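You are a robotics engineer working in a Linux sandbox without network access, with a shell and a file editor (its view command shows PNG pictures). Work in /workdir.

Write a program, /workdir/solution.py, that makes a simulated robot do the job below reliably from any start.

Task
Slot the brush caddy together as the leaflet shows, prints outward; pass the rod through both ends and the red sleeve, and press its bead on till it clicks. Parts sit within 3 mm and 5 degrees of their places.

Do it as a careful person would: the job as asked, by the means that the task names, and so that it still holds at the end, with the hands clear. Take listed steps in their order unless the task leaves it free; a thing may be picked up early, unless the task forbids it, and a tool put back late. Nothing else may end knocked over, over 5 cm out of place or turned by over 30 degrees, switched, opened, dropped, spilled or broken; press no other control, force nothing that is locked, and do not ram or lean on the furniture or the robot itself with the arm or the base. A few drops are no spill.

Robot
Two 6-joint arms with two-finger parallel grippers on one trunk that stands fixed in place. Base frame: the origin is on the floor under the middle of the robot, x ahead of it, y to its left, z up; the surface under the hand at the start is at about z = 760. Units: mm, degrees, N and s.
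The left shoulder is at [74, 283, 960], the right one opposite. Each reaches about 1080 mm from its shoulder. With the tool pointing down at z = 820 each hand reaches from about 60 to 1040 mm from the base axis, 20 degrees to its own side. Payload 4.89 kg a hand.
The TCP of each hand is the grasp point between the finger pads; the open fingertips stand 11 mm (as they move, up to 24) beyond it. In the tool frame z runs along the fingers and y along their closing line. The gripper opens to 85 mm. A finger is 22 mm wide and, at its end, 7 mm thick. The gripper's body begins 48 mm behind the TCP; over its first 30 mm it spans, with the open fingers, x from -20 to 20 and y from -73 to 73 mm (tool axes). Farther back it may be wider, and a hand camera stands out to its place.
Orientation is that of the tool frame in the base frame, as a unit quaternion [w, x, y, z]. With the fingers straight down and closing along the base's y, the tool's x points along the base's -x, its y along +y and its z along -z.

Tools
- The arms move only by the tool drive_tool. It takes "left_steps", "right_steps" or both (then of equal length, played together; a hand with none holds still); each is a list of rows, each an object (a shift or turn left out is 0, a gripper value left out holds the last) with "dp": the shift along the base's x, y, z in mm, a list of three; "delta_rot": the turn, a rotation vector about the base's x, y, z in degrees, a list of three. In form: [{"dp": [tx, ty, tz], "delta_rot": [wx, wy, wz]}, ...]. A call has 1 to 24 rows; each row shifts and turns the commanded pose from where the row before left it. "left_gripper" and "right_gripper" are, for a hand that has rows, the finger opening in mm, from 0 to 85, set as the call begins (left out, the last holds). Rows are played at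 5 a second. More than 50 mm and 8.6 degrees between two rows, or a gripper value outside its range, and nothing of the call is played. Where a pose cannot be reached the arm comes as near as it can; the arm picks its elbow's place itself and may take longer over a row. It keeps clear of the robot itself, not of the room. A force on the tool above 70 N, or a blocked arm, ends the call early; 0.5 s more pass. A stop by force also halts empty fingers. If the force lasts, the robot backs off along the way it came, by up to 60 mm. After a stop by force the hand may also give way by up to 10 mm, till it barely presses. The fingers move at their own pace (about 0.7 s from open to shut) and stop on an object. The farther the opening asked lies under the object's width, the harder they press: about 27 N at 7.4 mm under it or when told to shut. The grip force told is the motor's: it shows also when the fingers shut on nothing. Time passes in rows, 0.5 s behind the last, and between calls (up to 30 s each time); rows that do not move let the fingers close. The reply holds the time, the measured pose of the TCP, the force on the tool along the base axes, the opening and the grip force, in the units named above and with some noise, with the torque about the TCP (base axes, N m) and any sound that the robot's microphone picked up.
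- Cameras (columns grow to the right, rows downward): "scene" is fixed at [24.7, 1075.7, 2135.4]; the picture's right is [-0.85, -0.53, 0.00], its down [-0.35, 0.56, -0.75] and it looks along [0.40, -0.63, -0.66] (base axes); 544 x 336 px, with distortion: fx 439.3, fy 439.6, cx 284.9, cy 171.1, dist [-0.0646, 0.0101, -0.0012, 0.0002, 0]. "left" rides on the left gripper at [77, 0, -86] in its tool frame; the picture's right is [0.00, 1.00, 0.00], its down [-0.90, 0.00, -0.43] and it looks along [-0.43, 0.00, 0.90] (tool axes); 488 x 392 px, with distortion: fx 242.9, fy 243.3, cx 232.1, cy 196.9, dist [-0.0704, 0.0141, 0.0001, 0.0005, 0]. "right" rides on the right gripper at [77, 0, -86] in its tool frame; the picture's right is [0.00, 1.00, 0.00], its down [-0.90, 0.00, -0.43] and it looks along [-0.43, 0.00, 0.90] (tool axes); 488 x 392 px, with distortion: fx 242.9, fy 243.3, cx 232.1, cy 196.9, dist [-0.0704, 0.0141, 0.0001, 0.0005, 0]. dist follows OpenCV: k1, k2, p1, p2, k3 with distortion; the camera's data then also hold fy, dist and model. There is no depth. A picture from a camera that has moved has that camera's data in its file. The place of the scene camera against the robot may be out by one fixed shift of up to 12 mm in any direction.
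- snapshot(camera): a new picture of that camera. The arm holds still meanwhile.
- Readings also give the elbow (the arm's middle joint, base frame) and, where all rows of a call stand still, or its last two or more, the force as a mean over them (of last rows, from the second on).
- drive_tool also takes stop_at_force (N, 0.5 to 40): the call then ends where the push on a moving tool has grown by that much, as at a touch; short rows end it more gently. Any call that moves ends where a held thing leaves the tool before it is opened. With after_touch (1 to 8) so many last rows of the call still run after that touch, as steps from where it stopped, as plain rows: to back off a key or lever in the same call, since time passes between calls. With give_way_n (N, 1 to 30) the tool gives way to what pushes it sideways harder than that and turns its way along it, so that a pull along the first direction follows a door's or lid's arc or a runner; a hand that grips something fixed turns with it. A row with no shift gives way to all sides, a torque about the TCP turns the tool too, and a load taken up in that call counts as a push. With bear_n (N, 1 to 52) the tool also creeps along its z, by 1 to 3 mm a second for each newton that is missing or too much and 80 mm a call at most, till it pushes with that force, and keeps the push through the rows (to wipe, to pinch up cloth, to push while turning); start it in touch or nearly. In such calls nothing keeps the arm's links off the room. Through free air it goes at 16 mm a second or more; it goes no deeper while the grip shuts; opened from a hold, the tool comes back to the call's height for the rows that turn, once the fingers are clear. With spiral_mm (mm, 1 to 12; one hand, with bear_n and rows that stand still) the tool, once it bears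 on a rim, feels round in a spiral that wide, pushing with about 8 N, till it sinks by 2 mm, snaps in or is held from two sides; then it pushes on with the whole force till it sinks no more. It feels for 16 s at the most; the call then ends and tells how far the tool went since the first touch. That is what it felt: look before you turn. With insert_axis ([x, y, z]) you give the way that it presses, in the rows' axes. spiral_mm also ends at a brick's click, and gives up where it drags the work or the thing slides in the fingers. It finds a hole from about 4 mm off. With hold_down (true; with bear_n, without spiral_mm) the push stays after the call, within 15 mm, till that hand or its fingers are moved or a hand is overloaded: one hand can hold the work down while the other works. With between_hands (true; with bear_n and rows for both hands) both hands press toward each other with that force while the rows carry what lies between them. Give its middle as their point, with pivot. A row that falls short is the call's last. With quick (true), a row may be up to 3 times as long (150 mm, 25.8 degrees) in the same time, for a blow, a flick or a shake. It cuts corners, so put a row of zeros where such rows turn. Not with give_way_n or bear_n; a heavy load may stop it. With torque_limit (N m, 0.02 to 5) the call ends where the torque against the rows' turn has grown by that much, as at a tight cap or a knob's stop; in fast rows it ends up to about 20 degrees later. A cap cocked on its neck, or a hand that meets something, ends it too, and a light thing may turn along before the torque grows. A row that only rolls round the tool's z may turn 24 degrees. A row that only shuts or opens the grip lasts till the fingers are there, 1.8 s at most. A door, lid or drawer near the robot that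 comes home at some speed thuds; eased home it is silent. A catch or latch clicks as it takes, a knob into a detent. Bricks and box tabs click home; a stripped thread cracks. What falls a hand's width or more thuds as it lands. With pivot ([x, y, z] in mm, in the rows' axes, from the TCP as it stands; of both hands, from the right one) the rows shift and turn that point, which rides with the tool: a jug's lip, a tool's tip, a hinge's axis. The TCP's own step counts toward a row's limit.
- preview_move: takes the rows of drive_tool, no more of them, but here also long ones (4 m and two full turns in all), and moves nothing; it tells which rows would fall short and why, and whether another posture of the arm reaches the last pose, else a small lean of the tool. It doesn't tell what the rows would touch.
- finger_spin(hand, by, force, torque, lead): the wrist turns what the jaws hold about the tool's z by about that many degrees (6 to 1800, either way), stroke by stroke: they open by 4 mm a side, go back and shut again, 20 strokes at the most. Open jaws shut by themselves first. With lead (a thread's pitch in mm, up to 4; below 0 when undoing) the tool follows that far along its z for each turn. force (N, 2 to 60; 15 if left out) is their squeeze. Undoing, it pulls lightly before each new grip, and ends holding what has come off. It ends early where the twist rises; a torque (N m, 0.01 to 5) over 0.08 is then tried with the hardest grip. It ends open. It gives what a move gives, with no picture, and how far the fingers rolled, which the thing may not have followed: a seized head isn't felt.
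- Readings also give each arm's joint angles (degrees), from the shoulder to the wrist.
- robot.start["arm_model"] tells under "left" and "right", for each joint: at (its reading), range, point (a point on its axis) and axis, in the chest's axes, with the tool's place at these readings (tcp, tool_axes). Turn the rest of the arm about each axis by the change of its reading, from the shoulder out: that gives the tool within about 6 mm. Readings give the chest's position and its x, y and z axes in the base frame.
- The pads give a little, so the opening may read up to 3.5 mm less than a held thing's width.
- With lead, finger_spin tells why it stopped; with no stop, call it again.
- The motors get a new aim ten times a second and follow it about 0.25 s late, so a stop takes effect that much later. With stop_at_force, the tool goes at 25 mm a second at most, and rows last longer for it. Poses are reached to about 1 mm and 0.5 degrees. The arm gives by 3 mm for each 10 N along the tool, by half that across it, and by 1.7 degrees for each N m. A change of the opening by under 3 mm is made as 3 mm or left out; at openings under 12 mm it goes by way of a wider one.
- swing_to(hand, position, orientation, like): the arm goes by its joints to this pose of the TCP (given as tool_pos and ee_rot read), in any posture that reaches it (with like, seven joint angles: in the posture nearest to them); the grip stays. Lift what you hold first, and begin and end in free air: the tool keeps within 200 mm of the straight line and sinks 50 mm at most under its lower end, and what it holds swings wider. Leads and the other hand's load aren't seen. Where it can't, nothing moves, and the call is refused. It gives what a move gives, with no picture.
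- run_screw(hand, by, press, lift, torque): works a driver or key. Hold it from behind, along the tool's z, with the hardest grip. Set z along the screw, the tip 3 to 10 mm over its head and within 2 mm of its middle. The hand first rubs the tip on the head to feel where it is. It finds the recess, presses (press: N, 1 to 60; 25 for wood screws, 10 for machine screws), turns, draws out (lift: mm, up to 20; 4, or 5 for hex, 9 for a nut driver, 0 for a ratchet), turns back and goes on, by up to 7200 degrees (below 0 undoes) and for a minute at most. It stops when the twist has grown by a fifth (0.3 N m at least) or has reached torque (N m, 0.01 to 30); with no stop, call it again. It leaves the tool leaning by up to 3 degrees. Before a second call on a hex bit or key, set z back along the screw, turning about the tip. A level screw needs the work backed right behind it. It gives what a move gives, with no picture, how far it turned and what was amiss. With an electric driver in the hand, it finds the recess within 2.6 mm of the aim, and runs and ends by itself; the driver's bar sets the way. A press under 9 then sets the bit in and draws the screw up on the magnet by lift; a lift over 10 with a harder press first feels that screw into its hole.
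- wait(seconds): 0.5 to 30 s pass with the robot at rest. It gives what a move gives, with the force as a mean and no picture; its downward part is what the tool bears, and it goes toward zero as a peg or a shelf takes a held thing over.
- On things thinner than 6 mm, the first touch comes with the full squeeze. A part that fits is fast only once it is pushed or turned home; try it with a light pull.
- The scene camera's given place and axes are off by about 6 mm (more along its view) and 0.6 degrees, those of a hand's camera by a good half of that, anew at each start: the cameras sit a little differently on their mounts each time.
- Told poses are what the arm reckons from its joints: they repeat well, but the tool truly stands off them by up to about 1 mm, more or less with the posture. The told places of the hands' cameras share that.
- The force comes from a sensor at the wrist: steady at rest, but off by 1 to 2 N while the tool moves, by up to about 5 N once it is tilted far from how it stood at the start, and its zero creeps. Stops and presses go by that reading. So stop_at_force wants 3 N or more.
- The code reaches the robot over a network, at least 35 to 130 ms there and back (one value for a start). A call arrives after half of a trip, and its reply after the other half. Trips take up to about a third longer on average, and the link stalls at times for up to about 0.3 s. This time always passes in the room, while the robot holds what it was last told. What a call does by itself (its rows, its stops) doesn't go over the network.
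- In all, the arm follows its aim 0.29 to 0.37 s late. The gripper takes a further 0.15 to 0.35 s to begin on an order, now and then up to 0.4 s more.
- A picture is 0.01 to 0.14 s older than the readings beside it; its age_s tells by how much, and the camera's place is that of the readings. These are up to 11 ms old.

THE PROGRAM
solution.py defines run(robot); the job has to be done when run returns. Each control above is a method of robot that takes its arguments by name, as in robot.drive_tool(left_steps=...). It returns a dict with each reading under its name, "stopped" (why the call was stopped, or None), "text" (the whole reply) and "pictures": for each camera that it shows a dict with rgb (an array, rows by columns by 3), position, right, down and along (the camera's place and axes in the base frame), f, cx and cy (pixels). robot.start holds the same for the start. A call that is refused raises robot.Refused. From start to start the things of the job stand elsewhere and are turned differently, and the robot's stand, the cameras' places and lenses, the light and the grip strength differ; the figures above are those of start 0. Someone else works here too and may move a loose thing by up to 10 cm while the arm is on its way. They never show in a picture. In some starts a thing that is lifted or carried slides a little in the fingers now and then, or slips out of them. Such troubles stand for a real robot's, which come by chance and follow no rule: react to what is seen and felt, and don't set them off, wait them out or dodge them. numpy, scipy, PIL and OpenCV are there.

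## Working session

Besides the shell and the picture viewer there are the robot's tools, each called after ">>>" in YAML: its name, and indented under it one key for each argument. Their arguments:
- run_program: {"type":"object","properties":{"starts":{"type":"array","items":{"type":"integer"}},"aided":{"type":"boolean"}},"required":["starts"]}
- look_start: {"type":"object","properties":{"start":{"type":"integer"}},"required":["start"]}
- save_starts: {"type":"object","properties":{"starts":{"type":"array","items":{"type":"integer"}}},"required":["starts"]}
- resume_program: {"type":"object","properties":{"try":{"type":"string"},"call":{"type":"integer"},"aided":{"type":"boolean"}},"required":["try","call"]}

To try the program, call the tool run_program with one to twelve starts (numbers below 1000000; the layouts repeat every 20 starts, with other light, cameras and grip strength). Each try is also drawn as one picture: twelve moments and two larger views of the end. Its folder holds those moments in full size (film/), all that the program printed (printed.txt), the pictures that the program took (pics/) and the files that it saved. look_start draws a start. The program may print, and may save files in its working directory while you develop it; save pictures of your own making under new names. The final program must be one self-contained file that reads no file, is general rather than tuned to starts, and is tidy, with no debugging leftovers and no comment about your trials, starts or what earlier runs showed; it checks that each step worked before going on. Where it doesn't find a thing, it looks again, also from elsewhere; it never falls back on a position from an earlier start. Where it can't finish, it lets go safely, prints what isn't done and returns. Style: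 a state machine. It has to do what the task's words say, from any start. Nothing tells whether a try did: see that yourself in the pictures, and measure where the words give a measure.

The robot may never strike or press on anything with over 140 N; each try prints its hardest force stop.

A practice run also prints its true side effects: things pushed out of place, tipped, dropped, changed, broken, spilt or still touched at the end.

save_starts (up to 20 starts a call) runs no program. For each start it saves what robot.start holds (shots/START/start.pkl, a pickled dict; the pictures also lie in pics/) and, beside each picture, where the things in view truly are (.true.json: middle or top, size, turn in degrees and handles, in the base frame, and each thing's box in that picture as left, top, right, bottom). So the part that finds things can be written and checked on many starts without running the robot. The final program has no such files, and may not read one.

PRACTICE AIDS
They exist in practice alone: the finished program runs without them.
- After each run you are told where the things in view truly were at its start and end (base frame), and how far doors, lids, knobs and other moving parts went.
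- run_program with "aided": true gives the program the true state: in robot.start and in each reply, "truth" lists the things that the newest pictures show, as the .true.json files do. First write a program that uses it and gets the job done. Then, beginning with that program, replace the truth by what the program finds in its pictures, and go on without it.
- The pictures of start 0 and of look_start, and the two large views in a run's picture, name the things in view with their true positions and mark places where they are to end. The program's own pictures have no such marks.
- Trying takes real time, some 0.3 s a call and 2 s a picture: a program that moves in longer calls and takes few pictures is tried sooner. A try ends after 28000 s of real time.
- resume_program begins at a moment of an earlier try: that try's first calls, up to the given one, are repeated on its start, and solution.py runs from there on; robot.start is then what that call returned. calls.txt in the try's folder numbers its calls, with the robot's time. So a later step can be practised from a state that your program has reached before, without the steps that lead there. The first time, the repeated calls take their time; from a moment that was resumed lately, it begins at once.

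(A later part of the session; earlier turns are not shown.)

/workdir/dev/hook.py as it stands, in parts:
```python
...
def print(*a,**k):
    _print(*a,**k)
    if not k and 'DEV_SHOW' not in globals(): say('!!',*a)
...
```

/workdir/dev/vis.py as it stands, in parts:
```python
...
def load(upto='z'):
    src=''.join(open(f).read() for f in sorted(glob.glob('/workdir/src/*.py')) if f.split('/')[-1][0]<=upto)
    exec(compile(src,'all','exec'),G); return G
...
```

```bash
cd /workdir; cat src/e_bench.py
```

```text
# ---------------------------------------------------------------------------------------------------------------------
# The work place: what is known to stand where, and moving, measuring and gripping among it

# Standard deviations of poses: three shifts and three turns, in the thing's own axes
TOOL_ERROR = [0.5, 0.5, 0.5, 0.1, 0.1, 0.1]
MOUNT_ERROR = [4, 4, 4, 0.6, 0.6, 0.6]
CADDY_PLAY = [0.3, 0.3, 0.1, 0.05, 0.05, 0.1]
SEATED_PLAY = [0.3, 0.3, 0.3, 0.4, 0.4, 0.2]
PLATE_IN_HAND = [3, 3, 0.3, 0.4, 0.4, 3]
ROUND_IN_HAND = [0.3, 2, 3, 3, 0.5, 0]
SLEEVE_BETWEEN_ENDS = [0.2, 1, 0.1, 1, 0.2, 0]
ROD_IN_HOLES = [0.7, 0.7, 3, 0.7, 0.7, 0]

RACK_HEIGHT, PART_HEIGHT = 28.0, 160.0
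APPROACH, MARGIN = 50.0, 12.0
NEAR_PARKING, FAR_PARKING = [(-20, 300, 260), (-100, 300, 260)], [(40, 400, 400), (-40, 400, 340), (-120, 380, 300)]


def play(part, deviation):
    """The same deviation for every shift and turn that shows on the part."""
    return [deviation] * 5 + [deviation * part.is_plate]


class Bench:
    def __init__(self, robot):
        self.hands = self.left, self.right = Hand(robot, "left", 1), Hand(robot, "right", -1)
        self.left.partner, self.right.partner = self.right, self.left
        self.caddy = Node(np.eye(4))
        self.floor = Part("floor", shift(z=BOARD_LEVEL / 2), self.caddy)
        self.board = Body(BOARD, shift(z=(BOARD_LEVEL + TABLE_LEVEL) / 2), self.caddy)
        self.parts, self.racks = [], []

    def at(self, x=0.0, y=0.0, z=0.0):
        return apply(self.caddy.pose, [x, y, z])

    @property
    def along(self):
        return self.caddy.pose[:3, 1]

    @property
    def missing(self):
        return list((KIT - Counter(part.kind for part in self.parts)).elements())

    def clearance(self, hand, poses, gap=None, ignored=None):
        """The least distance, up to 24 mm, from all known things of the hand and its load at these poses.
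        With a gap it is that of the empty hand opened so far."""
        surface = hand.surface() if gap is None else hand_surface(round(gap))
        points = np.vstack([apply(pose, surface) for pose in poses])
        least = min(24.0, points[:, 2].min() - self.at(z=TABLE_LEVEL)[2])
        for body in [self.floor, self.board] + self.parts + self.racks + hand.partner.bodies():
            if body not in (hand.load, ignored):
                local = apply(inverse(body.pose), points)
                near = ((local > body.shape.low - least) & (local < body.shape.high + least)).all(1)
                least = body.shape.distance(local[near]).min(initial=least)
        return least

    def route(self, hand, goal, detour):
        """The corners of the lowest clear way to the goal, up, across and down, or None. A detour draws it toward
        the robot. While a part is missing the way stays above the height that any part can have."""
        surface, start = hand.surface(), hand.aim
        ground = self.at(z=BOARD_LEVEL)[2] + (PART_HEIGHT if self.missing else RACK_HEIGHT)
        for level in min(start[2, 3], goal[2, 3]) + np.arange(0, 320, 15.0):
            a, b = (shift(z=max(0.0, level - pose[2, 3])) @ pose for pose in (start, goal))
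            bends = [shift(x=min(a[0, 3], b[0, 3]) - detour - pose[0, 3]) @ pose for pose in (a, b) if detour]
            corners = [a, *bends, b]
            across = [a] + [pose for leg in zip(corners, corners[1:]) for pose in path(*leg, 12.0, 6.0)]
            lowest = min(apply(pose, surface)[:, 2].min() for pose in across)
            if lowest > ground + MARGIN and self.clearance(hand, across) >= MARGIN:
                least = min(self.clearance(hand, [start]) - 1, 2.0), 1.0
                legs = path(start, a, 8.0), path(b, goal, 8.0)
                return corners if all(self.clearance(hand, leg) >= room for leg, room in zip(legs, least)) else None
        return None

    def try_travel(self, hand, goal, gap=None, beyond=()):
        """Go to the goal and have the fingers at that gap there, if the way is clear and it and the poses beyond
        it are in reach. Near things the hand comes down by feel."""
        if gap is not None:
            hand.set_gap(min(gap, hand.gap))
        routes = (self.route(hand, goal, detour) for detour in (0, 150))
        corners = next((corners for corners in routes if corners and hand.reaches(*corners, goal, *beyond)), None)
        if corners is None:
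            return False
        drop = corners[-1][2, 3] - goal[2, 3]
        if drop > 1 and self.clearance(hand, [goal]) < 20:
            hand.move(*corners)
            with hand.venture():
                if hand.feel(-drop * Z, 10, stride=5.0) > 3:
                    raise Setback(f"the {hand.name} hand met something on its way down")
        else:
            hand.move(*corners, goal)
        hand.aim = shift(*0.4 * (hand.position - hand.aim[:3, 3])) @ hand.aim
        if gap is not None:
            hand.set_gap(gap)
        return True

    def travel(self, hand, goal, gap=None):
        if not self.try_travel(hand, goal, gap):
            raise Setback(f"the {hand.name} hand has no clear way")

    def park(self, hand, far=False):
        places = FAR_PARKING if far else NEAR_PARKING + FAR_PARKING
        goals = [shift(*self.at(x, hand.side * y, z)) @ attitude() for x, y, z in places]
        parked = any(difference(hand.aim, goal)[0] < 20 for goal in goals)
        if not parked and not any(self.try_travel(hand, goal) for goal in goals):
            raise Setback(f"the {hand.name} hand cannot get out of the way")

    def try_look(self, hand, target, yaw, tilt, distance):
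        """A view of the target from that station, or None."""
        goal, gap = hand.eye_pose(target, yaw, tilt, distance), None if hand.load else 85
        return hand.look() if self.clearance(hand, [goal], gap) > 20 and self.try_travel(hand, goal, gap) else None

    def look_at(self, hand, target, stations):
        """A view of the target from the first of the stations (yaw, tilt, distance) that the hand can take."""
        for extra, (yaw, tilt, distance) in product((0, 50, 100), stations):
            view = self.try_look(hand, target, yaw, tilt, distance + extra)
            if view:
                return view
        raise Setback(f"the {hand.name} hand has no place to look from")

    def measure(self, views, subjects, reaches=(8, 4, 2, 2)):
        """Fit the subjects, each within its deviations, against the floor and the parts in the caddy."""
        anchors = [part for part in self.parts if part.parent is self.caddy and part not in subjects]
        freedom = {**{view.tool: TOOL_ERROR for view in views}, **{part: SEATED_PLAY for part in anchors},
                   self.caddy: CADDY_PLAY, **subjects}
        bodies = [self.floor] + anchors + [node for node in subjects if isinstance(node, Part)]
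        found = fit(views, bodies, freedom, [part for part in self.parts if part not in bodies], reaches)
        for node in [self.caddy, *subjects]:
            node.commit()
        return found

    def locate(self, views, part, deviations):
        """Measure a part from where it is thought to be and from where a hunt puts it, and keep the better of the
        two. Returns the share of its edges that the views bear out; an edge out of sight counts as half."""
        def attempt():
            share, length = support(self.measure(views, {part: deviations}), part)
            return (share * length + 5) / (length + 10), part.pose

        first_share, first_pose = attempt()
        hunt(views, part, 2 * np.array(deviations), self.parts)
        share, pose = attempt()
        part.put(pose if share > first_share + 0.02 else first_pose, part.parent)
        return max(share, first_share)

    def grip_opening(self, hand, part, goal, width):
        """The opening with which the hand can come in to the goal and shut on the part there, or None."""
        way_in = path(shift(*APPROACH * way_out(goal)) @ goal, goal, 8.0)
        if self.clearance(hand, [goal], width, part) > 0.3:
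            for opening in (min(width + 20, 85), min(width + 10, 85)):
                if self.clearance(hand, way_in, opening) > 1.5:
                    return opening
        return None

    def try_grip(self, hand, part, grasp, width):
        """Take the part with the tool at grasp in its frame, after a last look. False if the hand cannot get there."""
        goal = part.pose @ grasp
        opening, out = self.grip_opening(hand, part, goal, width), APPROACH * way_out(goal)
        if opening is None or not self.try_travel(hand, shift(*out) @ goal, opening, beyond=[goal]):
            return False
        if self.locate([hand.look()], part, play(part, 1)) < 0.5 and part.parent is None:
            part.is_lost = True
            raise Setback(f"the {part.kind} is not where it was")
        hand.move(shift(*out) @ part.pose @ grasp)
        with hand.venture():
            if hand.feel(-out, 6, stride=5.0) > 2:
                part.is_lost = part.parent is None
                raise Setback(f"the fingers met something at the {part.kind}")
            hand.set_gap(0)
            hand.move(hand.aim)
            if abs(hand.gap - width) > max(3.5, width / 6):
                hand.set_gap(opening)
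                part.is_lost = part.parent is None
                raise Setback(f"the fingers missed the {part.kind}")
        hand.take(part)
        return True


def way_out(tool):
    """The most upward way between the fingers."""
    return unit(Z - tool[2, 1] * tool[:3, 1])
```

```bash
cd /workdir; cat src/f_job.py
```

```text
# ---------------------------------------------------------------------------------------------------------------------
# The leaflet's steps, in the caddy's frame

class State(Enum):
    FIND_FLOOR = auto()
    CALIBRATE = auto()
    SEARCH = auto()
    CHOOSE = auto()
    PICK = auto()
    HAND_OVER = auto()
    LINE_UP_PLATE = auto()
    INSERT_PLATE = auto()
    CHECK_PLATE = auto()
    PRESS_PLATE = auto()
    HOLD_SLEEVE = auto()
    THREAD_ROD = auto()
    PUSH_ROD = auto()
    CHECK_ROD = auto()
    OFFER_BEAD = auto()
    PRESS_BEAD = auto()
    CENTRE_HANDLE = auto()
    INSPECT = auto()
    LEAVE = auto()
    END = auto()


def hold(x, y, z, yaw, tilt=0.0, depth=0.0):
    """The fingertips' pose, from the origin of a part's place."""
    return shift(x, y, z) @ attitude(yaw, tilt) @ shift(z=depth)


class Step:
    """A part's place, the side of the hand that puts it there and that hand's holds, the best first.

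    The job goes on with the state when_held once the part is in a hand, and with when_in once it is in the caddy.
    """

    def __init__(self, name, kind, place, side, holds, width, when_held, when_in=None):
        self.name, self.kind, self.place, self.side, self.holds = name, kind, place, side, holds
        self.width, self.when_held, self.when_in = width, when_held, when_in

    def grasps(self, hand):
        """The tool's poses in the part's frame. The other hand takes the holds in mirror image."""
        mirror = np.diag([1, hand.side * self.side, 1, 1])
        origin = inverse(self.place) @ shift(*self.place[:3, 3])
        return [origin @ mirror @ pose @ mirror @ shift(z=-fingertip(self.width)) for pose in self.holds]


class PlateStep(Step):
    """A plate is lined up at the height hover over its place, watched from the stations, and let go at the height
    let_go. skew is the turn with which it comes down between parts that leave it little room."""

    def __init__(self, name, kind, place, side, holds, hover, stations, let_go=0.0, skew=0.0):
        super().__init__(name, kind, place, side, holds, PLY, State.LINE_UP_PLATE, State.CHECK_PLATE)
        self.hover, self.stations, self.let_go, self.skew = hover, stations, let_go, skew


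LEFT, RIGHT = 1, -1
ACROSS, ALONG = [(60, 30, 230), (40, 30, 230)], [(30, 30, 240), (50, 30, 240)]
END_HOLDS = [hold(0, 0, 108, 0)]
SIDE_HOLDS = [hold(0, 0, z, 90) for z in (36, 50)]
OUTER_SHORT_HOLDS = [hold(-14, 0, 44, 0, 38)]
KNOB_Y = END_Y + PLY / 2 + 0.5 + KNOB_HALF

SLEEVE = Step("sleeve", "sleeve", shift(z=HANDLE_Z) @ turn(x=-90), LEFT,
              [hold(0, 30, 0, -90, 25, 12.5), hold(0, 30, 0, -90, 25, 5), hold(0, 21, 0, -90, 0, 7)],
              22, State.HOLD_SLEEVE)
ROD = Step("rod", "rod", shift(0, -KNOB_Y, HANDLE_Z) @ turn(x=-90), RIGHT,
           [hold(0, 70, 0, 90, 30, 13), hold(0, 70, 0, 90, 15, 4.5)], 10, State.THREAD_ROD, State.PUSH_ROD)
BEAD = Step("bead", "bead", shift(0, KNOB_Y, HANDLE_Z) @ turn(z=180) @ turn(x=-90), LEFT,
            [hold(0, 3, 0, -90, tilt, 2.5) for tilt in (0, 25, 45)], 22, State.OFFER_BEAD)
STEPS = [
    PlateStep("left end", "end", frame(-X, Z, (0, END_Y, 0)), LEFT, END_HOLDS, 16, ACROSS),
    PlateStep("right end", "end", frame(X, Z, (0, -END_Y, 0)), LEFT, END_HOLDS, 16, ACROSS),
    PlateStep("long divider", "long", frame(Y, Z), RIGHT, [hold(0, 0, 33, 90, -5)], 16, ALONG, skew=22),
    PlateStep("near side", "side", frame(-Y, Z, (-SIDE_X, 0, 0)), RIGHT, SIDE_HOLDS, 70, ALONG),
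    PlateStep("far side", "side", frame(Y, Z, (SIDE_X, 0, 0)), RIGHT, SIDE_HOLDS, 70, ALONG),
    PlateStep("left short divider", "short", frame(X, Z, (0, DIVIDER_Y, 0)), LEFT, OUTER_SHORT_HOLDS, 70, ACROSS, 10),
    PlateStep("middle short divider", "short", frame(X, Z), LEFT, [hold(-22, 0, 34, 0)], 70, ACROSS),
    PlateStep("right short divider", "short", frame(X, Z, (0, -DIVIDER_Y, 0)), LEFT, OUTER_SHORT_HOLDS, 70, ACROSS, 10),
    SLEEVE, ROD, BEAD,
]

# Where a plate that lies flat is taken by its edges: x, y, the closing line's angle from x, and the width there
EDGE_HOLDS = {"end": [(0, 88, 0, 68)], "long": [(x, 28, 90, 56) for x in (-62, 62)],
              "side": [(x, 32, 90, 64) for x in (-55, 55)], "short": [(x, 28, 90, 56) for x in (-24, 24)]}

LOOKOUTS = [(480, 170, 1120), (620, 170, 1180), (380, 170, 1120), (520, 380, 1200)]
ALL_ROUND = [(0, -25), (0, 20), (80, 15), (135, 5), (-70, 10)]
DITHER = [(0, 0), (0, 0), (0.8, 0.8), (-0.8, -0.8), (0.8, -0.8), (-0.8, 0.8)]


def lean(tool):
    return np.linalg.norm(lean_and_yaw(tool)[:3])


def awkwardness(hand, tool):
    return lean(tool) + 0.1 * abs(lean_and_yaw(tool)[3] + 30 * hand.side)


def edge_grasps(plate):
    for (x, y, angle, width), face, spin in product(EDGE_HOLDS[plate.kind], (0, 180), (-90, 90)):
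        yield shift(x, y) @ turn(z=angle + spin) @ turn(y=face) @ shift(z=2 - fingertip(width)), width


# ---------------------------------------------------------------------------------------------------------------------
# The state machine. Each state is the method of its name and returns the next one. After a setback the job goes on
# from CHOOSE, which takes up the first step that is not done at the point where it stands.

class Job(Bench):
    def __init__(self, robot):
        super().__init__(robot)
        self.robot = robot
        self.done, self.setbacks = {}, Counter()
        self.step, self.part, self.hand = STEPS[0], None, self.left
        self.pressed = False

    def work(self, state=State.FIND_FLOOR):
        while state is not State.END:
            try:
                state = getattr(self, state.name.lower())()
            except (Setback, self.robot.Refused) as setback:
                print(f"Setback in {state.name} ({self.step.name}): {setback}")
                state = self.after_setback(state)
        undone = [step.name for step in STEPS if step not in self.done]
        print("Not done: " + ", ".join(undone) if undone else "The caddy is together.")

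    def after_setback(self, state):
        self.parts = [part for part in self.parts if not part.is_lost]
        self.done = {step: part for step, part in self.done.items() if not part.is_lost}
        self.setbacks[self.step] += 1
        if state is State.LEAVE:
            return State.END
        if self.setbacks[self.step] >= len(DITHER):
            return State.LEAVE
        return state if state in (State.FIND_FLOOR, State.CALIBRATE) else State.CHOOSE

    @property
    def dither(self):
        """A small offset that differs with each new try at a step."""
        return DITHER[self.setbacks[self.step]]

    def placed(self, step, x=0.0, y=0.0, z=0.0):
        """The step's place in the base frame, with an offset along the caddy's axes."""
        return self.caddy.pose @ shift(x, y, z) @ step.place

    def make_room(self, hand, target):
        """Send the other hand aside, unless it is holding the sleeve for the rod."""
        if hand.partner.load not in self.done.values():
            self.park(hand.partner, far=any(hand.side * (p - self.at())[1] < -100 for p in (target, hand.position)))

    def survey(self, hand, y, swing=0.0):
        """Views from all round of the stretch of the board at y."""
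        target = self.at(0, y, 10)
        self.make_room(hand, target)
        views = (self.try_look(hand, target, yaw + swing, tilt, 340) for yaw, tilt in ALL_ROUND)
        return [view for view in views if view]

    # Finding the work

    def find_floor(self):
        for x, y, z in LOOKOUTS:
            for hand in self.hands:
                raised = shift(z=max(0.0, z - hand.aim[2, 3])) @ hand.aim
                hand.move(raised, shift(x, hand.side * y, raised[2, 3]) @ attitude(0, -10))
            for hand in self.hands:
                pose = floor_pose(hand.look())
                if pose is not None:
                    self.caddy.put(pose)
                    return State.CALIBRATE
        raise Setback("the caddy's floor is not to be seen")

    def calibrate(self):
        """Find the floor exactly, how each camera sits on its hand, and how it renders colours."""
        views = {hand: self.survey(hand, 0) for hand in (self.right, self.left)}
        if min(map(len, views.values())) < 2:
            raise Setback("the floor cannot be seen from enough sides")
        freedom = {self.caddy: [5, 5, 5, 0.3, 0.3, 3], **{hand.camera: MOUNT_ERROR for hand in self.hands}}
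        if support(self.measure(list(chain(*views.values())), freedom, (16, 8, 4, 2)), self.floor)[0] < 0.5:
            print("The floor is not where it seemed to be.")
            self.setbacks[self.step] += 1
            return State.FIND_FLOOR if self.setbacks[self.step] < 3 else State.LEAVE
        for hand in self.hands:
            hand.camera.floor_tint = floor_tint(views[hand], self.floor)
        return State.SEARCH

    def search(self):
        """Look over the whole board for the parts whose place is not known, if need be again from other sides."""
        first = not self.parts
        for swing, least_share in ((0, 0.6), (-35, 0.5)):
            views = []
            for hand, y in ((self.left, 0), (self.left, 250), (self.right, -250)):
                views += self.survey(hand.partner if hand.load else hand, y, swing)
            finder = Finder(views, self.caddy.pose, [self.floor] + self.parts)
            found = [part for part in (finder.find(kind, least_share) for kind in self.missing) if part]
            self.parts += found
            if first:
                self.racks += [rack for part in found for rack in part.racks(self.at(z=BOARD_LEVEL)[2])]
            if not self.missing:
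                return State.CHOOSE
        print("Not found: " + ", ".join(self.missing))
        return State.LEAVE

    # Fetching a part

    def choose(self):
        if self.missing:
            return State.SEARCH
        self.step = step = next((step for step in STEPS if step not in self.done), None) or BEAD
        if step in self.done:
            return State.INSPECT
        free = [part for part in self.parts if part.kind == step.kind and part not in self.done.values()]
        board = self.at(z=BOARD_LEVEL)[2]
        self.part = min(free, key=lambda part: (part.parent is None, len(part.racks(board)), part.middle[0]))
        if self.part.parent is None:
            return State.PICK
        if self.part.parent is self.caddy:
            return step.when_in
        self.hand = self.left if self.left.load is self.part else self.right
        return State.HAND_OVER if self.hand.gap > 2 * step.width else step.when_held

    def ways_to_take(self):
        """Hands with a turn of the part's frame, a grasp in that frame and the width there, the best first. A plate
        that cannot be taken as it is to be held is taken by its edges."""
        part, step = self.part, self.step
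        own = self.left if step.side == LEFT else self.right
        hands = [own] + [own.partner] * part.is_plate
        kinds = [(hand, [(symmetry, grasp, step.width) for symmetry in part.symmetries()])
                 for hand in hands for grasp in step.grasps(hand)]
        kinds += [(hand, [(np.eye(4), *edge) for edge in edge_grasps(part)]) for hand in hands if part.is_plate]
        for hand, ways in kinds:
            ways = [way for way in ways if lean(part.pose @ way[0] @ way[1]) < 60]
            for way in sorted(ways, key=lambda way: awkwardness(hand, part.pose @ way[0] @ way[1]))[:6]:
                yield hand, *way

    def pick(self):
        part, pose = self.part, self.part.pose
        for hand, symmetry, grasp, width in list(self.ways_to_take()):
            part.put(pose @ symmetry)
            self.make_room(hand, part.middle)
            if self.try_grip(hand, part, grasp, width):
                hand.move_by((RACK_HEIGHT + MARGIN + 1) * way_out(hand.aim), stride=12.0)
                return State.CHOOSE
        part.is_lost = True
        raise Setback(f"there is no way to take the {part.kind}")

    def hand_over(self):
        """Pass a plate that is held by its edges to the other hand. Both lean inward, well above the work."""
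        giver, taker, plate = self.hand, self.hand.partner, self.part
        self.park(taker)
        taker.set_gap(PLY + 20)
        held = plate.relative
        for swing, symmetry, grasp in product((0, 30, -30), plate.symmetries(), self.step.grasps(taker)):
            taking = held @ symmetry @ grasp
            both = frame(unit(taking[:3, 2] - Z), unit(taking[:3, 2] + Z), taking[:3, 3])
            meeting = shift(*self.at(-40, 0, 300)) @ turn(z=swing) @ frame(giver.side * Y, -Z) @ inverse(both)
            plate.put(giver.tool.pose @ held @ symmetry, giver.tool)
            if (self.grip_opening(taker, plate, plate.pose @ grasp, PLY) and taker.reaches(meeting @ taking)
                    and self.try_travel(giver, meeting) and self.try_grip(taker, plate, grasp, PLY)):
                giver.set_gap(85)
                giver.move_by(-60 * giver.aim[:3, 2])
                self.park(giver)
                return State.CHOOSE
        raise Setback("the hands cannot meet")

    # Plates

    def watch_plate(self):
        target = self.placed(self.step, z=self.step.hover + 15)[:3, 3]
        return self.look_at(self.hand.partner, target, self.step.stations)

    def line_up_plate(self):
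        step, plate, hand = self.step, self.part, self.hand
        hover = self.placed(step, *self.dither, step.hover)
        if difference(plate.pose, hover)[0] > 10:
            self.make_room(hand, self.at())
            self.travel(hand, shift(z=8) @ hover @ turn(y=step.skew) @ inverse(plate.relative))
        watch = self.watch_plate()
        for _ in range(5):
            self.locate([hand.look(), watch], plate, PLATE_IN_HAND)
            hover = self.placed(step, *self.dither, step.hover)
            away, turned = difference(plate.pose, hover)
            hand.nudge(hover)
            if away < 1.2 and turned < 0.8:
                return State.INSERT_PLATE
            watch = hand.partner.look()
        raise Setback("it does not come to rest over its place")

    def insert_plate(self):
        step, hand = self.step, self.hand
        with hand.venture():
            if hand.feel(-(step.hover - step.let_go + 1) * Z, 7) > 3.5:
                raise Setback("it does not go in")
        hand.unload(self.caddy).put(self.placed(step), self.caddy)
        hand.set_gap(15)
        hand.move_by(60 * Z)
        self.pressed = False
        return State.CHECK_PLATE

    def check_plate(self):
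        step, plate = self.step, self.part
        views = [self.hand.look(), self.watch_plate()]
        if self.locate(views, plate, play(plate, 3)) < 0.5:
            plate.is_lost = True
            raise Setback("it is not in its place")
        offset = plate.middle - apply(self.placed(step), plate.shape.middle)
        if offset[2] < 2.2 and np.linalg.norm(offset) < 3.5 and difference(plate.pose, self.placed(step))[1] < 4:
            plate.put(self.placed(step), self.caddy)
            self.done[step] = plate
            return State.CHOOSE
        if not self.pressed and np.linalg.norm(offset[:2]) < 5:
            return State.PRESS_PLATE
        plate.put(plate.pose)
        raise Setback("it does not sit right")

    def press_plate(self):
        """Press a plate that stands proud home with the shut fingers."""
        step, plate, hand = self.step, self.part, self.hand
        self.pressed = True
        top = apply(plate.pose, plate.points)[:, 2].max()
        holding = self.placed(step) @ step.grasps(hand)[0]
        rise = top + 15 - apply(holding, fingertip(0) * Z)[2]
        self.travel(hand, shift(z=rise) @ holding, gap=0)
        start = hand.aim
        hand.feel(-(rise - step.let_go) * Z, 10)
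        hand.move(shift(z=30) @ start)
        plate.put(self.placed(step), self.caddy)
        return State.CHECK_PLATE

    # The handle

    def hold_sleeve(self):
        """Hold the sleeve between the ends, in line with their holes."""
        sleeve, hand = self.part, self.left
        self.make_room(hand, self.at())
        self.travel(hand, self.placed(SLEEVE, z=36) @ inverse(sleeve.relative))
        watch = self.look_at(self.right, self.at(0, -20, HANDLE_Z), [(25, 35, 230)])
        self.locate([hand.look(), watch], sleeve, ROUND_IN_HAND)
        hand.nudge(self.placed(SLEEVE, y=self.dither[0], z=36))
        with hand.venture():
            if hand.feel(-36 * Z, 4) > 2:
                raise Setback("it does not go between the ends")
        self.locate([hand.look(), self.right.look()], sleeve, SLEEVE_BETWEEN_ENDS)
        hand.nudge(self.placed(SLEEVE))
        self.done[SLEEVE] = sleeve
        return State.CHOOSE

    def align_sleeve(self, views):
        sleeve = self.done[SLEEVE]
        self.locate(views, sleeve, SLEEVE_BETWEEN_ENDS)
        away, turned = difference(sleeve.pose, self.placed(SLEEVE))
        if away > 1.0 or turned > 0.8:
            self.left.nudge(self.placed(SLEEVE))

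    def thread_rod(self):
        """Pass the rod through the right end and into the sleeve, as far as the fingers on it allow."""
        rod, hand = self.part, self.right
        outside = KNOB_HALF - ROD_TIP - 6
        if difference(rod.pose, self.placed(ROD, y=outside))[0] > 10:
            self.travel(hand, self.placed(ROD, y=outside - 25) @ inverse(rod.relative))
        for _ in range(4):
            views = [hand.look(), self.left.look()]
            self.locate(views, rod, ROUND_IN_HAND)
            ready = self.placed(ROD, self.dither[0], outside, self.dither[1])
            away = np.linalg.norm(apply(rod.pose, ROD_TIP * Z) - apply(ready, ROD_TIP * Z))
            hand.nudge(ready)
            if away < 1.2:
                break
        self.align_sleeve(views)
        with hand.venture():
            if hand.feel(30 * self.along, 4, stride=1.5) > 2 or hand.feel(70 * self.along, 6, stride=4.0) > 2:
                raise Setback("it does not go in")
        hand.unload(self.caddy)
        hand.set_gap(30)
        hand.move_by(50 * Z)
        return State.PUSH_ROD

    def push_head(self, rod):
        """Push the rod's head to its place with the side of the right hand's shut fingers, and leave them there."""
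        hand, behind = self.right, (0, 0, -KNOB_HALF - PAD_HALF_WIDTH)
        pushing = self.caddy.pose @ attitude(90) @ shift(z=-8)
        self.travel(hand, shift(*apply(rod.pose, behind) - 6 * self.along - self.at()) @ pushing, gap=0)
        for force in (4, 6, 8):
            way = self.along @ (apply(self.placed(ROD), behind) - hand.position)
            if hand.feel(way * self.along, force, stride=2.5) < 1.2:
                rod.put(self.placed(ROD), self.caddy)
                return
        hand.move_by(-15 * self.along)
        raise Setback("the rod does not go home")

    def push_rod(self):
        rod, hand = self.part, self.right
        views = [self.left.look(), self.look_at(hand, self.at(0, -130, HANDLE_Z), [(20, 20, 230)])]
        if self.locate(views, rod, ROD_IN_HOLES) < 0.5:
            rod.is_lost = True
            raise Setback("it is not where it was left")
        if self.left.load:
            self.align_sleeve(views)
        self.push_head(rod)
        hand.move_by(-15 * self.along)
        if self.left.load:
            self.left.unload().put(self.placed(SLEEVE), self.caddy)
            self.left.set_gap(40)
            self.left.move_by(50 * Z)
        return State.CHECK_ROD

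    def check_rod(self):
        rod, sleeve = self.part, self.done[SLEEVE]
        views = [self.look_at(hand, self.at(0, 90 * hand.side, HANDLE_Z), [(20, 35, 220)]) for hand in self.hands]
        for step, part in ((ROD, rod), (SLEEVE, sleeve)):
            part.is_lost = self.locate(views, part, ROD_IN_HOLES) < 0.5
            if part.is_lost or difference(part.pose, self.placed(step))[0] > 5:
                raise Setback(f"the {part.kind} is not in its place")
        self.done[ROD] = rod
        return State.CHOOSE

    def offer_bead(self):
        """Line the bead up with the rod's tip, and back the rod's head."""
        bead, rod, hand = self.part, self.done[ROD], self.left
        self.travel(hand, self.placed(BEAD, y=26) @ inverse(bead.relative))
        watch = self.look_at(self.right, self.at(0, 90, HANDLE_Z), [(10, 45, 200), (20, 35, 220)])
        for _ in range(2):
            views = [hand.look(), watch]
            self.locate(views, bead, ROUND_IN_HAND)
            self.measure(views, {rod: [0.5, 0.5, 2, 0.3, 0.3, 0]})
            x, _, z = apply(rod.relative, ROD_TIP * Z) - BEAD.place[:3, 3]
            hand.nudge(self.placed(BEAD, x + self.dither[0], 14, z + self.dither[1]))
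            watch = self.right.look()
        self.push_head(rod)
        return State.PRESS_BEAD

    def press_bead(self):
        """Slide the bead onto the tip and press till it clicks, while the right hand stands its ground."""
        hand, backing, along = self.left, self.right, self.along
        stand, idle = backing.position, hand.force
        with hand.venture():
            if hand.feel(-12 * along, 3, stride=1.0) > 4:
                raise Setback("it does not go onto the tip")
        for _ in range(40):
            force = hand.force - idle
            if force @ along > 32:
                break
            give = 0.1 * (force - along * (force @ along))
            regain = 0.7 * along * (along @ (stand - backing.position))
            if "snap" in hand.drive_with_partner(shift(*give - 0.7 * along) @ hand.aim, shift(*regain) @ backing.aim):
                self.done[BEAD] = self.part
                break
        hand.drive_with_partner(hand.tool.local, shift(*-0.5 * along) @ backing.tool.local)
        backing.move_by(-15 * along)
        return State.CENTRE_HANDLE

    def centre_handle(self):
        """Bring the bead, and the rod with it, to its place, so that neither end is left leaning. Then let go."""
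        hand = self.left
        hand.feel(self.along * (self.along @ (self.placed(BEAD)[:3, 3] - self.part.middle)), 4, stride=0.7)
        hand.unload(self.caddy)
        hand.set_gap(40)
        hand.move_by(15 * self.along)
        if BEAD not in self.done:
            print("The bead did not click.")
            return State.LEAVE
        return State.INSPECT

    # The end

    def inspect(self):
        views = [self.look_at(hand, self.at(0, 50 * hand.side, 90), [station])
                 for station in ((10, 40, 250), (70, 25, 270)) for hand in self.hands]
        found = self.measure(views, {part: play(part, 2) for part in self.parts}, (5, 3, 2))
        for step, part in list(self.done.items()):
            away = np.linalg.norm(part.middle - apply(self.placed(step), part.shape.middle))
            if away > 3 or difference(part.pose, self.placed(step))[1] > 5 or support(found, part)[0] < 0.35:
                print(f"The {step.name} seems to be out of its place ({away:.1f} mm).")
                del self.done[step]
        return State.LEAVE

    def set_down(self, hand):
        """Take the load back to where it came from if it can be, lower it till it touches, and let go."""
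        on_rod = hand.load.kind == "sleeve" and any(p.kind == "rod" and p.parent is self.caddy for p in self.parts)
        if not on_rod:
            with suppress(Setback):
                self.try_travel(hand, shift(z=APPROACH) @ hand.taken_at)
                hand.feel((self.at(z=TABLE_LEVEL)[2] - hand.position[2]) * Z, 4, stride=4.0)
        if hand.load:
            hand.unload()
            hand.set_gap(min(hand.gap + 15, 85))
            hand.move_by(APPROACH * way_out(hand.aim))

    def leave(self):
        for hand in (self.right, self.left):
            if hand.load:
                self.set_down(hand)
        if self.parts:
            for hand in self.hands:
                self.park(hand)
        return State.END


def run(robot):
    Job(robot).work()
```

```bash
cd /workdir; cat dev/hook.py dev/build.py dev/mock.py; ls runs | tail -8; cat dev/e6.py
```

```text
# ---- development hook
import pickle as _pk, time as _tm, io as _io, sys as _sys, base64 as _b64, traceback as _tb, zlib as _zl
np.set_printoptions(precision=2,suppress=True,linewidth=200)
_logf=[]
def say(*a): print(*a,file=_sys.stdout if 'DEV_SHOW' in globals() else (_logf or _logf.append(open('log.txt','w',buffering=1)) or _logf)[0])
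_print=print
def print(*a,**k):
    _print(*a,**k)
    if not k and 'DEV_SHOW' not in globals(): say('!!',*a)
class _Rec:
    def __init__(s,robot):
        s._r=robot; s.start=robot.start; s.Refused=robot.Refused; s.log=[('start',{},robot.start)]; s.n=0; s.t=0
    def __getattr__(s,name):
        def call(**kw):
            s.n+=1
            try: r=getattr(s._r,name)(**kw)
            except s.Refused as e:
                s.log.append((name,kw,str(e))); raise
            s.log.append((name,kw,r)); s.t=r.get('time',s.t)
            if r.get('stopped') and 'as much as was asked' not in r['stopped']: say('   #%d stopped: %s'%(s.n,r['stopped']))
            if 'fall short' in r['text']: say('   #%d %s'%(s.n,r['text'][:150]))
            for k in r:
                if 'sound' in k or 'heard' in k: say('   #%d %s: %s'%(s.n,k,r[k]))
            return r
        return call
class _P(_pk.Pickler):
    def persistent_id(s,o):
        if isinstance(o,_Rec): return 'robot'
        if isinstance(o,type) and globals().get(o.__name__) is o and o.__module__==__name__: return 'g:'+o.__name__
        if isinstance(o,Shape):
            for k,v in SHAPES.items():
                if v is o: return 's:'+k
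            for k,v in RACKS.items():
                if v is o: return 'r:'+k
            if o is BOARD: return 'g:BOARD'
        if isinstance(o,Step): return 'p:'+o.name
class _U(_pk.Unpickler):
    def persistent_load(s,p):
        if p=='robot': return s.robot
        if p[0]=='g': return globals()[p[2:]]
        if p[0]=='s': return SHAPES[p[2:]]
        if p[0]=='r': return RACKS[p[2:]]
        if p[0]=='p': return [x for x in STEPS if x.name==p[2:]][0]
def _delta(a,b,n):
    m=shift(*n.shape.middle) if isinstance(n,Part) else np.eye(4)
    d=inverse(a@m)@b@m
    return 'd%s r%s'%(d[:3,3].round(1),Rotation.from_matrix(d[:3,:3]).as_rotvec(degrees=True).round(1))
_measure=Bench.measure
def _m(self,views,subjects,*a,**k):
    before={n:n.relative for n in subjects}
    f=_measure(self,views,subjects,*a,**k)
    out=['%s %s %s'%(getattr(n,'kind','node'),_delta(before[n],n.relative,n),' '.join('%.2f/%d'%support(f,n,v) for v in views[:4]) if isinstance(n,Part) else '') for n in subjects]
    _m.k=getattr(_m,'k',0)+1
    if not getattr(_m,'quiet',0): say('   M%d #%d'%(_m.k,self.robot.n),'\n      '.join(out),'| floor %.2f/%d'%support(f,self.floor))
    else: _m.trail.append('M%d %s'%(_m.k,' '.join('%.2f/%d'%support(f,n,v) for n in subjects for v in views[:3])))
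    if 'DEV_SHOW' in globals(): DEV_SHOW(_m.k,views,f,self)
    return f
Bench.measure=_m
_locate=Bench.locate
def _l(self,views,part,*a,**k):
    b=part.relative; _m.quiet=1; _m.trail=[]
    try: r=_locate(self,views,part,*a,**k)
    finally: _m.quiet=0
    say('   L #%d %s %s %.2f  (%s)'%(self.robot.n,part.kind,_delta(b,part.relative,part),r,' | '.join(_m.trail)))
    return r
Bench.locate=_l
_find=Finder.find;_test=Finder.test
def _t(self,*a):
    r=_test(self,*a); _t.log.append(r[0]); return r
def _f(self,kind,*a):
    _t.log=[]; p=_find(self,kind,*a)
    say('   F',kind,' '.join('%.2f'%x for x in _t.log),*((apply(inverse(self.caddy),p.middle).round(1),'y',p.pose[:3,1],'z',p.pose[:3,2]) if p else ('NONE',)))
    if 'DEV_FOUND' in globals(): DEV_FOUND(self,kind,p)
    return p
Finder.find=_f;Finder.test=_t
_feel=Hand.feel
def _fe(self,way,force,*a,**k):
    r=_feel(self,way,force,*a,**k); say('   feel #%d %s %s %gN left %.1f F%s'%(self.robot.n,self.name,np.round(way,1),force,r,self.force)); return r
Hand.feel=_fe
def _wrap(name):
    f=getattr(Job,name)
    def g(self):
        r=self.robot
        if name!='choose': say('[%s] %s #%d t=%.0f cpu=%.0f'%(name,self.step.name,r.n,r.t,_tm.process_time()))
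        try:
            b=_io.BytesIO();_P(b).dump((name,dict(self.__dict__),RNG.bit_generator.state));r.states[r.n]=r.states.get(r.n) or b.getvalue()
        except Exception as e: print('nopickle',e)
        return f(self)
    setattr(Job,name,g)
for _s in State:
    if _s is not State.END: _wrap(_s.name.lower())
def run(robot):
    r=_Rec(robot); r.states=globals()['_states']={}
    try:
        job,state=Job(r),State.FIND_FLOOR
        if DEV_STATE:
            u=_U(_io.BytesIO(_zl.decompress(_b64.b64decode(DEV_STATE))));u.robot=r;name,d,RNG.bit_generator.state=u.load();r.n=DEV_CALL
            job.__dict__.update(d); state=State[(DEV_ENTRY or name).upper()]
        job.work(state)
    except Exception: print(_tb.format_exc())
    finally:
        print('END #%d t=%.0f cpu=%.0f'%(r.n,r.t,_tm.process_time()))
        if 'DEV_SHOW' not in globals(): _pk.dump(dict(log=r.log,states=r.states,state=DEV_STATE,call=DEV_CALL,entry=DEV_ENTRY,extra=DEV_EXTRA),open('rec.pkl','wb'))
import sys,glob,pickle,base64,zlib,os
# [EXTRA=file] build.py [final | dev [RUN CALL [ENTRY]]]
def source(): return ''.join(open(f).read() for f in sorted(glob.glob('/workdir/src/*.py')))
def dev(state='',call=0,entry='',extra=''):
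    return source()+'\nDEV_STATE=%r\nDEV_CALL=%d\nDEV_ENTRY=%r\nDEV_EXTRA=%r\n'%(state,call,entry,extra)+open('/workdir/dev/hook.py').read()+extra
if __name__=='__main__':
    a=sys.argv[1:]; extra=open(os.environ['EXTRA']).read() if os.environ.get('EXTRA') else ''
    if a and a[0]=='final': s=source()
    elif len(a)>1:
        d=glob.glob('/workdir/runs/%s*'%a[1])[0]; st=(pickle.load(open(d+'/states.pkl','rb')) if os.path.exists(d+'/states.pkl') else pickle.load(open(d+'/rec.pkl','rb'))['states'])[int(a[2])]
        s=dev(base64.b64encode(zlib.compress(st)).decode(),int(a[2]),a[3] if len(a)>3 else '',extra)
    else: s=dev(extra=extra)
    compile(s,'solution.py','exec'); open('/workdir/solution.py','w').write(s); print(len(s.splitlines()),'lines')
# kinematic mock: mock.py FX FY [python statements]
import sys,pickle,time; sys.path.insert(0,'/workdir/dev')
import vis; G=vis.load('z'); globals().update(G)
np.set_printoptions(precision=0,suppress=True,linewidth=200)
S=pickle.load(open('/workdir/shots/0/start.pkl','rb')); c=np.array([float(sys.argv[1]),float(sys.argv[2]),812]); P=frame(-Y,Z)
world=[Part(k,shift(c[0]+p[0],c[1]+p[1],p[2])@P) for k,p in [('end',(20,205,811)),('end',(80,205,811)),('long',(5,-260,811)),('side',(55,-260,800)),('side',(105,-260,800)),('short',(-40,340,800)),('short',(15,340,800)),('short',(70,340,800))]]
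world+=[Part('sleeve',shift(c[0]-48,c[1]-260,825)@turn(x=-90)),Part('rod',shift(c[0]-100.5,c[1]-349,826)@turn(x=-90)),Part('bead',shift(c[0]-55,c[1]+202,825)@turn(x=90))]
class R:
    class Refused(Exception): pass
    start=S; n=0; width=0; both=0
    def __init__(s): s.T={h:shift(*S[h+'_tool_pos'])@attitude() for h in('left','right')}; s.gap=dict(left=85,right=85)
    def drive_tool(s,**k):
        s.n+=1; r=dict(stopped=None,text='')
        for h in s.T:
            assert len(k.get(h+'_steps',[]))<=24
            for row in k.get(h+'_steps',[]):
                assert np.linalg.norm(row['dp'])<=50 and np.linalg.norm(row['delta_rot'])<=8.6,row
                p=s.T[h][:3,3]; s.T[h]=shift(*p+row['dp'])@turn(*row['delta_rot'])@shift(*-p)@s.T[h]
            if h+'_gripper' in k: assert 0<=k[h+'_gripper']<=85; s.gap[h]=k[h+'_gripper'] or s.width
            q=Rotation.from_matrix(s.T[h][:3,:3]).as_quat()
            r.update({h+'_tool_pos':s.T[h][:3,3].tolist(),h+'_ee_rot':[q[3],*q[:3]],h+'_finger_gap':s.gap[h],h+'_wrist_force':[0,0,0]})
        if 'left_steps' in k and 'right_steps' in k: s.both+=1; r['text']='snap'*(s.both>3)
        return r
    def preview_move(s,**k): return {}
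robot=R()
class V:
    def __init__(s,h): s.tool=h.tool
Hand.look=lambda h:V(h); G['floor_pose']=lambda v:shift(*c); G['floor_tint']=lambda *a:0; G['support']=lambda *a:(.9,100)
Bench.measure=lambda *a:[]; Bench.locate=lambda *a:.9
class F:
    def __init__(s,*a): pass
    def find(s,kind,l):
        p=next((p for p in world if p.kind==kind),None); p and world.remove(p); return p
G['Finder']=F
tg=Bench.try_grip
def try_grip(s,hand,part,grasp,width):
    robot.width=width; r=tg(s,hand,part,grasp,width); robot.width=0
    if r: print('     grip',hand.name,width,lean_and_yaw(hand.aim),hand.position-c)
    return r
Bench.try_grip=try_grip
tl=Bench.try_look
def try_look(s,hand,*a):
    r=tl(s,hand,*a)
    if not r: print("     no view",hand.name,a[1:],"%.0f"%s.clearance(hand,[hand.eye_pose(*a)],85))
    return r
Bench.try_look=try_look
def wrap(n):
    f=getattr(Job,n)
    def g(s):
        t=time.process_time();r=f(s)
        if n!='choose' and VERB: print('%-14s %-20s calls %d cpu %.1f'%(n,s.step.name,robot.n,time.process_time()-t))
        return r
    setattr(Job,n,g)
VERB=1
for s in State:
    if s is not State.END: wrap(s.name.lower())
for a in sys.argv[3:]: exec(a)
job=Job(robot); job.work()
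014_start16
014_start3
014_start5
014_start8
015_start0
015_start17
016_start0
016_start17

def run(robot):
    r=_Rec(robot); r.states={}
    try:
        job=Job(r); job.survey(); job.calibrate()
        rng=np.random.default_rng(int(abs(job.at()[0]*1000))%100000)
        kinds=list(rng.permutation(['end','long','side','short','sleeve','rod','bead']))[:5]
        for k in kinds:
            try:
                part=min([p for p in job.parts if p.kind==k],key=lambda p:p.pose[0,3])
                if part.is_plate:
                    job.steps=[s for s in PLATE_STEPS if s.kind==k]; job.part=part; job.pick(); hand=job.hand
                else:
                    getattr(job,'take_'+k)(); hand=job.right if k=='rod' else job.left
                c=job.at(rng.uniform(-60,60),0,0); f=rng.uniform(.2,1.1)
                p=hand.aim[:3,3]*(1-f)+c*f; p[2]=hand.aim[2,3]+rng.uniform(20,110)
                l=lean_and_yaw(hand.aim)
                goal=shift(*p)@attitude(l[3]*rng.uniform(.3,1),rng.uniform(0,12))
                for up in (0,60,120):
                    if job.try_travel(hand,shift(z=up)@goal): break
                hand.release(50); job.parts.remove(part)
                hand.move(shift(z=max(0,1080-hand.aim[2,3]))@hand.aim)
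                job.park(hand)
            except Setback as e:
                print('SB',k,e.args[0])
                for h in (job.left,job.right):
                    h.release(50); h.move(shift(z=max(0,1050-h.aim[2,3]))@h.aim)
                job.parts.remove(part) if part in job.parts else None
        views=[]
        for hand,y in ((job.left,250),(job.left,0),(job.right,-250),(job.right,0)):
            job.park(job.other(hand),far=True); s=hand.side
            for yaw,tilt in ((0,-25),(0,20),(-80*s,15),(-135*s,5),(70*s,10)) if y or s>0 else ((-80*s,15),(-135*s,5)):
                try: views.append(job.look_at(hand,job.at(0,y,10),(yaw,tilt,350)))
                except Setback as e: print('no view',hand.name,y,yaw,tilt)
        _pk.dump(dict(kinds=kinds,caddy=job.caddy.pose,parts=[(p.kind,p.pose) for p in job.parts],views=[dict(rgb=v.rgb.astype(np.uint8),valid=v.valid,focal=v.focal,middle=v.middle,pose=v.pose,tool=v.tool.pose,cam='left' if v.mount is job.left.mount else 'right',blockers=[b.pose for b in v.blockers]) for v in views]),open('det.pkl','wb'))
        print(kinds)
    except Exception: print(_tb.format_exc())
    finally: _pk.dump(dict(log=r.log,states={},state='',call=0,entry=''),open('rec.pkl','wb'))
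```

```bash
cd /workdir; ls runs/016_start0 | head -20; ls shots/0 shots/0/pics; python - <<'E'
import json
d=json.load(open('/workdir/shots/0/pics/000_scene.true.json'))
print(type(d))
for t in (d if isinstance(d,list) else d.get('things',d)):
    print(json.dumps(t)[:220])
E
```

```text
calls.txt
film
film.png
log.txt
pics
printed.txt
rec.pkl
solution.py
shots/0:
pics
start.pkl

shots/0/pics:
000_left.json
000_left.png
000_left.true.json
000_right.json
000_right.png
000_right.true.json
000_scene.json
000_scene.png
000_scene.true.json
<class 'dict'>
{"name": "berry end panel", "centre": [700.0, 225.0, 878.0], "size": [120.0, 6.0, 156.0], "yaw": -90.0, "tilt": 0, "foot_top_z": [800.0, 956.0], "box": [246, 224, 266, 247]}
{"name": "berry end panel", "centre": [640.0, 225.0, 878.0], "size": [120.0, 6.0, 156.0], "yaw": -90.0, "tilt": 0, "foot_top_z": [800.0, 956.0], "box": [260, 225, 280, 254]}
{"name": "long divider", "centre": [625.0, -240.0, 833.0], "size": [162.0, 6.0, 67.0], "yaw": -90.0, "tilt": 0, "foot_top_z": [800.0, 867.0], "box": [322, 155, 341, 186]}
{"name": "flower side panel", "centre": [725.0, -240.0, 832.0], "size": [204.0, 6.0, 64.0], "yaw": -90.0, "tilt": 0, "foot_top_z": [800.0, 864.0], "box": [300, 146, 323, 182]}
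{"name": "flower side panel", "centre": [675.0, -240.0, 832.0], "size": [204.0, 6.0, 64.0], "yaw": -90.0, "tilt": 0, "foot_top_z": [800.0, 864.0], "box": [309, 150, 333, 186]}
{"name": "short divider", "centre": [690.0, 360.0, 828.0], "size": [82.0, 6.0, 56.0], "yaw": -90.0, "tilt": 0, "foot_top_z": [800.0, 856.0], "box": [230, 247, 247, 271]}
{"name": "short divider", "centre": [635.0, 360.0, 828.0], "size": [82.0, 6.0, 56.0], "yaw": -90.0, "tilt": 0, "foot_top_z": [800.0, 856.0], "box": [243, 253, 258, 278]}
{"name": "short divider", "centre": [580.0, 360.0, 828.0], "size": [82.0, 6.0, 56.0], "yaw": -90.0, "tilt": 0, "foot_top_z": [800.0, 856.0], "box": [255, 260, 271, 285]}
{"name": "handle sleeve", "centre": [572.0, -240.0, 825.0], "size": [22.0, 22.0, 161.0], "yaw": 5.0, "tilt": 90, "foot_top_z": [814.0, 836.0], "box": [331, 165, 352, 190]}
{"name": "handle rod", "centre": [519.0, -236.0, 827.0], "size": [22.0, 22.0, 209.0], "yaw": 180.0, "tilt": 90, "foot_top_z": [814.0, 840.0], "box": [341, 167, 364, 196]}
{"name": "handle bead", "centre": [565.0, 222.0, 825.0], "size": [22.0, 22.0, 22.0], "yaw": 91.0, "tilt": 90, "foot_top_z": [814.0, 836.0], "box": [284, 245, 291, 252]}
{"name": "mixing cup", "centre": [882.0, 358.0, 795.0], "size": [68.0, 66.0, 70.0], "yaw": -90.0, "tilt": 0, "foot_top_z": [760.0, 830.0], "box": [189, 230, 208, 254]}
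{"name": "paint cup", "centre": [870.0, 450.0, 790.0], "size": [64.0, 62.0, 60.0], "yaw": -90.0, "tilt": 0, "foot_top_z": [760.0, 820.0], "box": [176, 249, 194, 271]}
{"name": "caddy floor", "centre": [620.0, 20.0, 806.0], "size": [210.0, 130.0, 12.0], "yaw": -90.0, "tilt": 0, "foot_top_z": [800.0, 812.0], "box": [288, 190, 329, 237]}
{"name": "caddy work board", "centre": [620.0, 20.0, 793.0], "size": [800.0, 260.0, 66.0], "yaw": -90.0, "tilt": 0, "foot_top_z": [760.0, 826.0], "box": [216, 152, 371, 305]}
{"name": "wax tin", "centre": [900.0, 245.0, 770.0], "size": [72.0, 72.0, 20.0], "yaw": -90.0, "tilt": 0, "foot_top_z": [760.0, 780.0], "box": [206, 218, 224, 234]}
```

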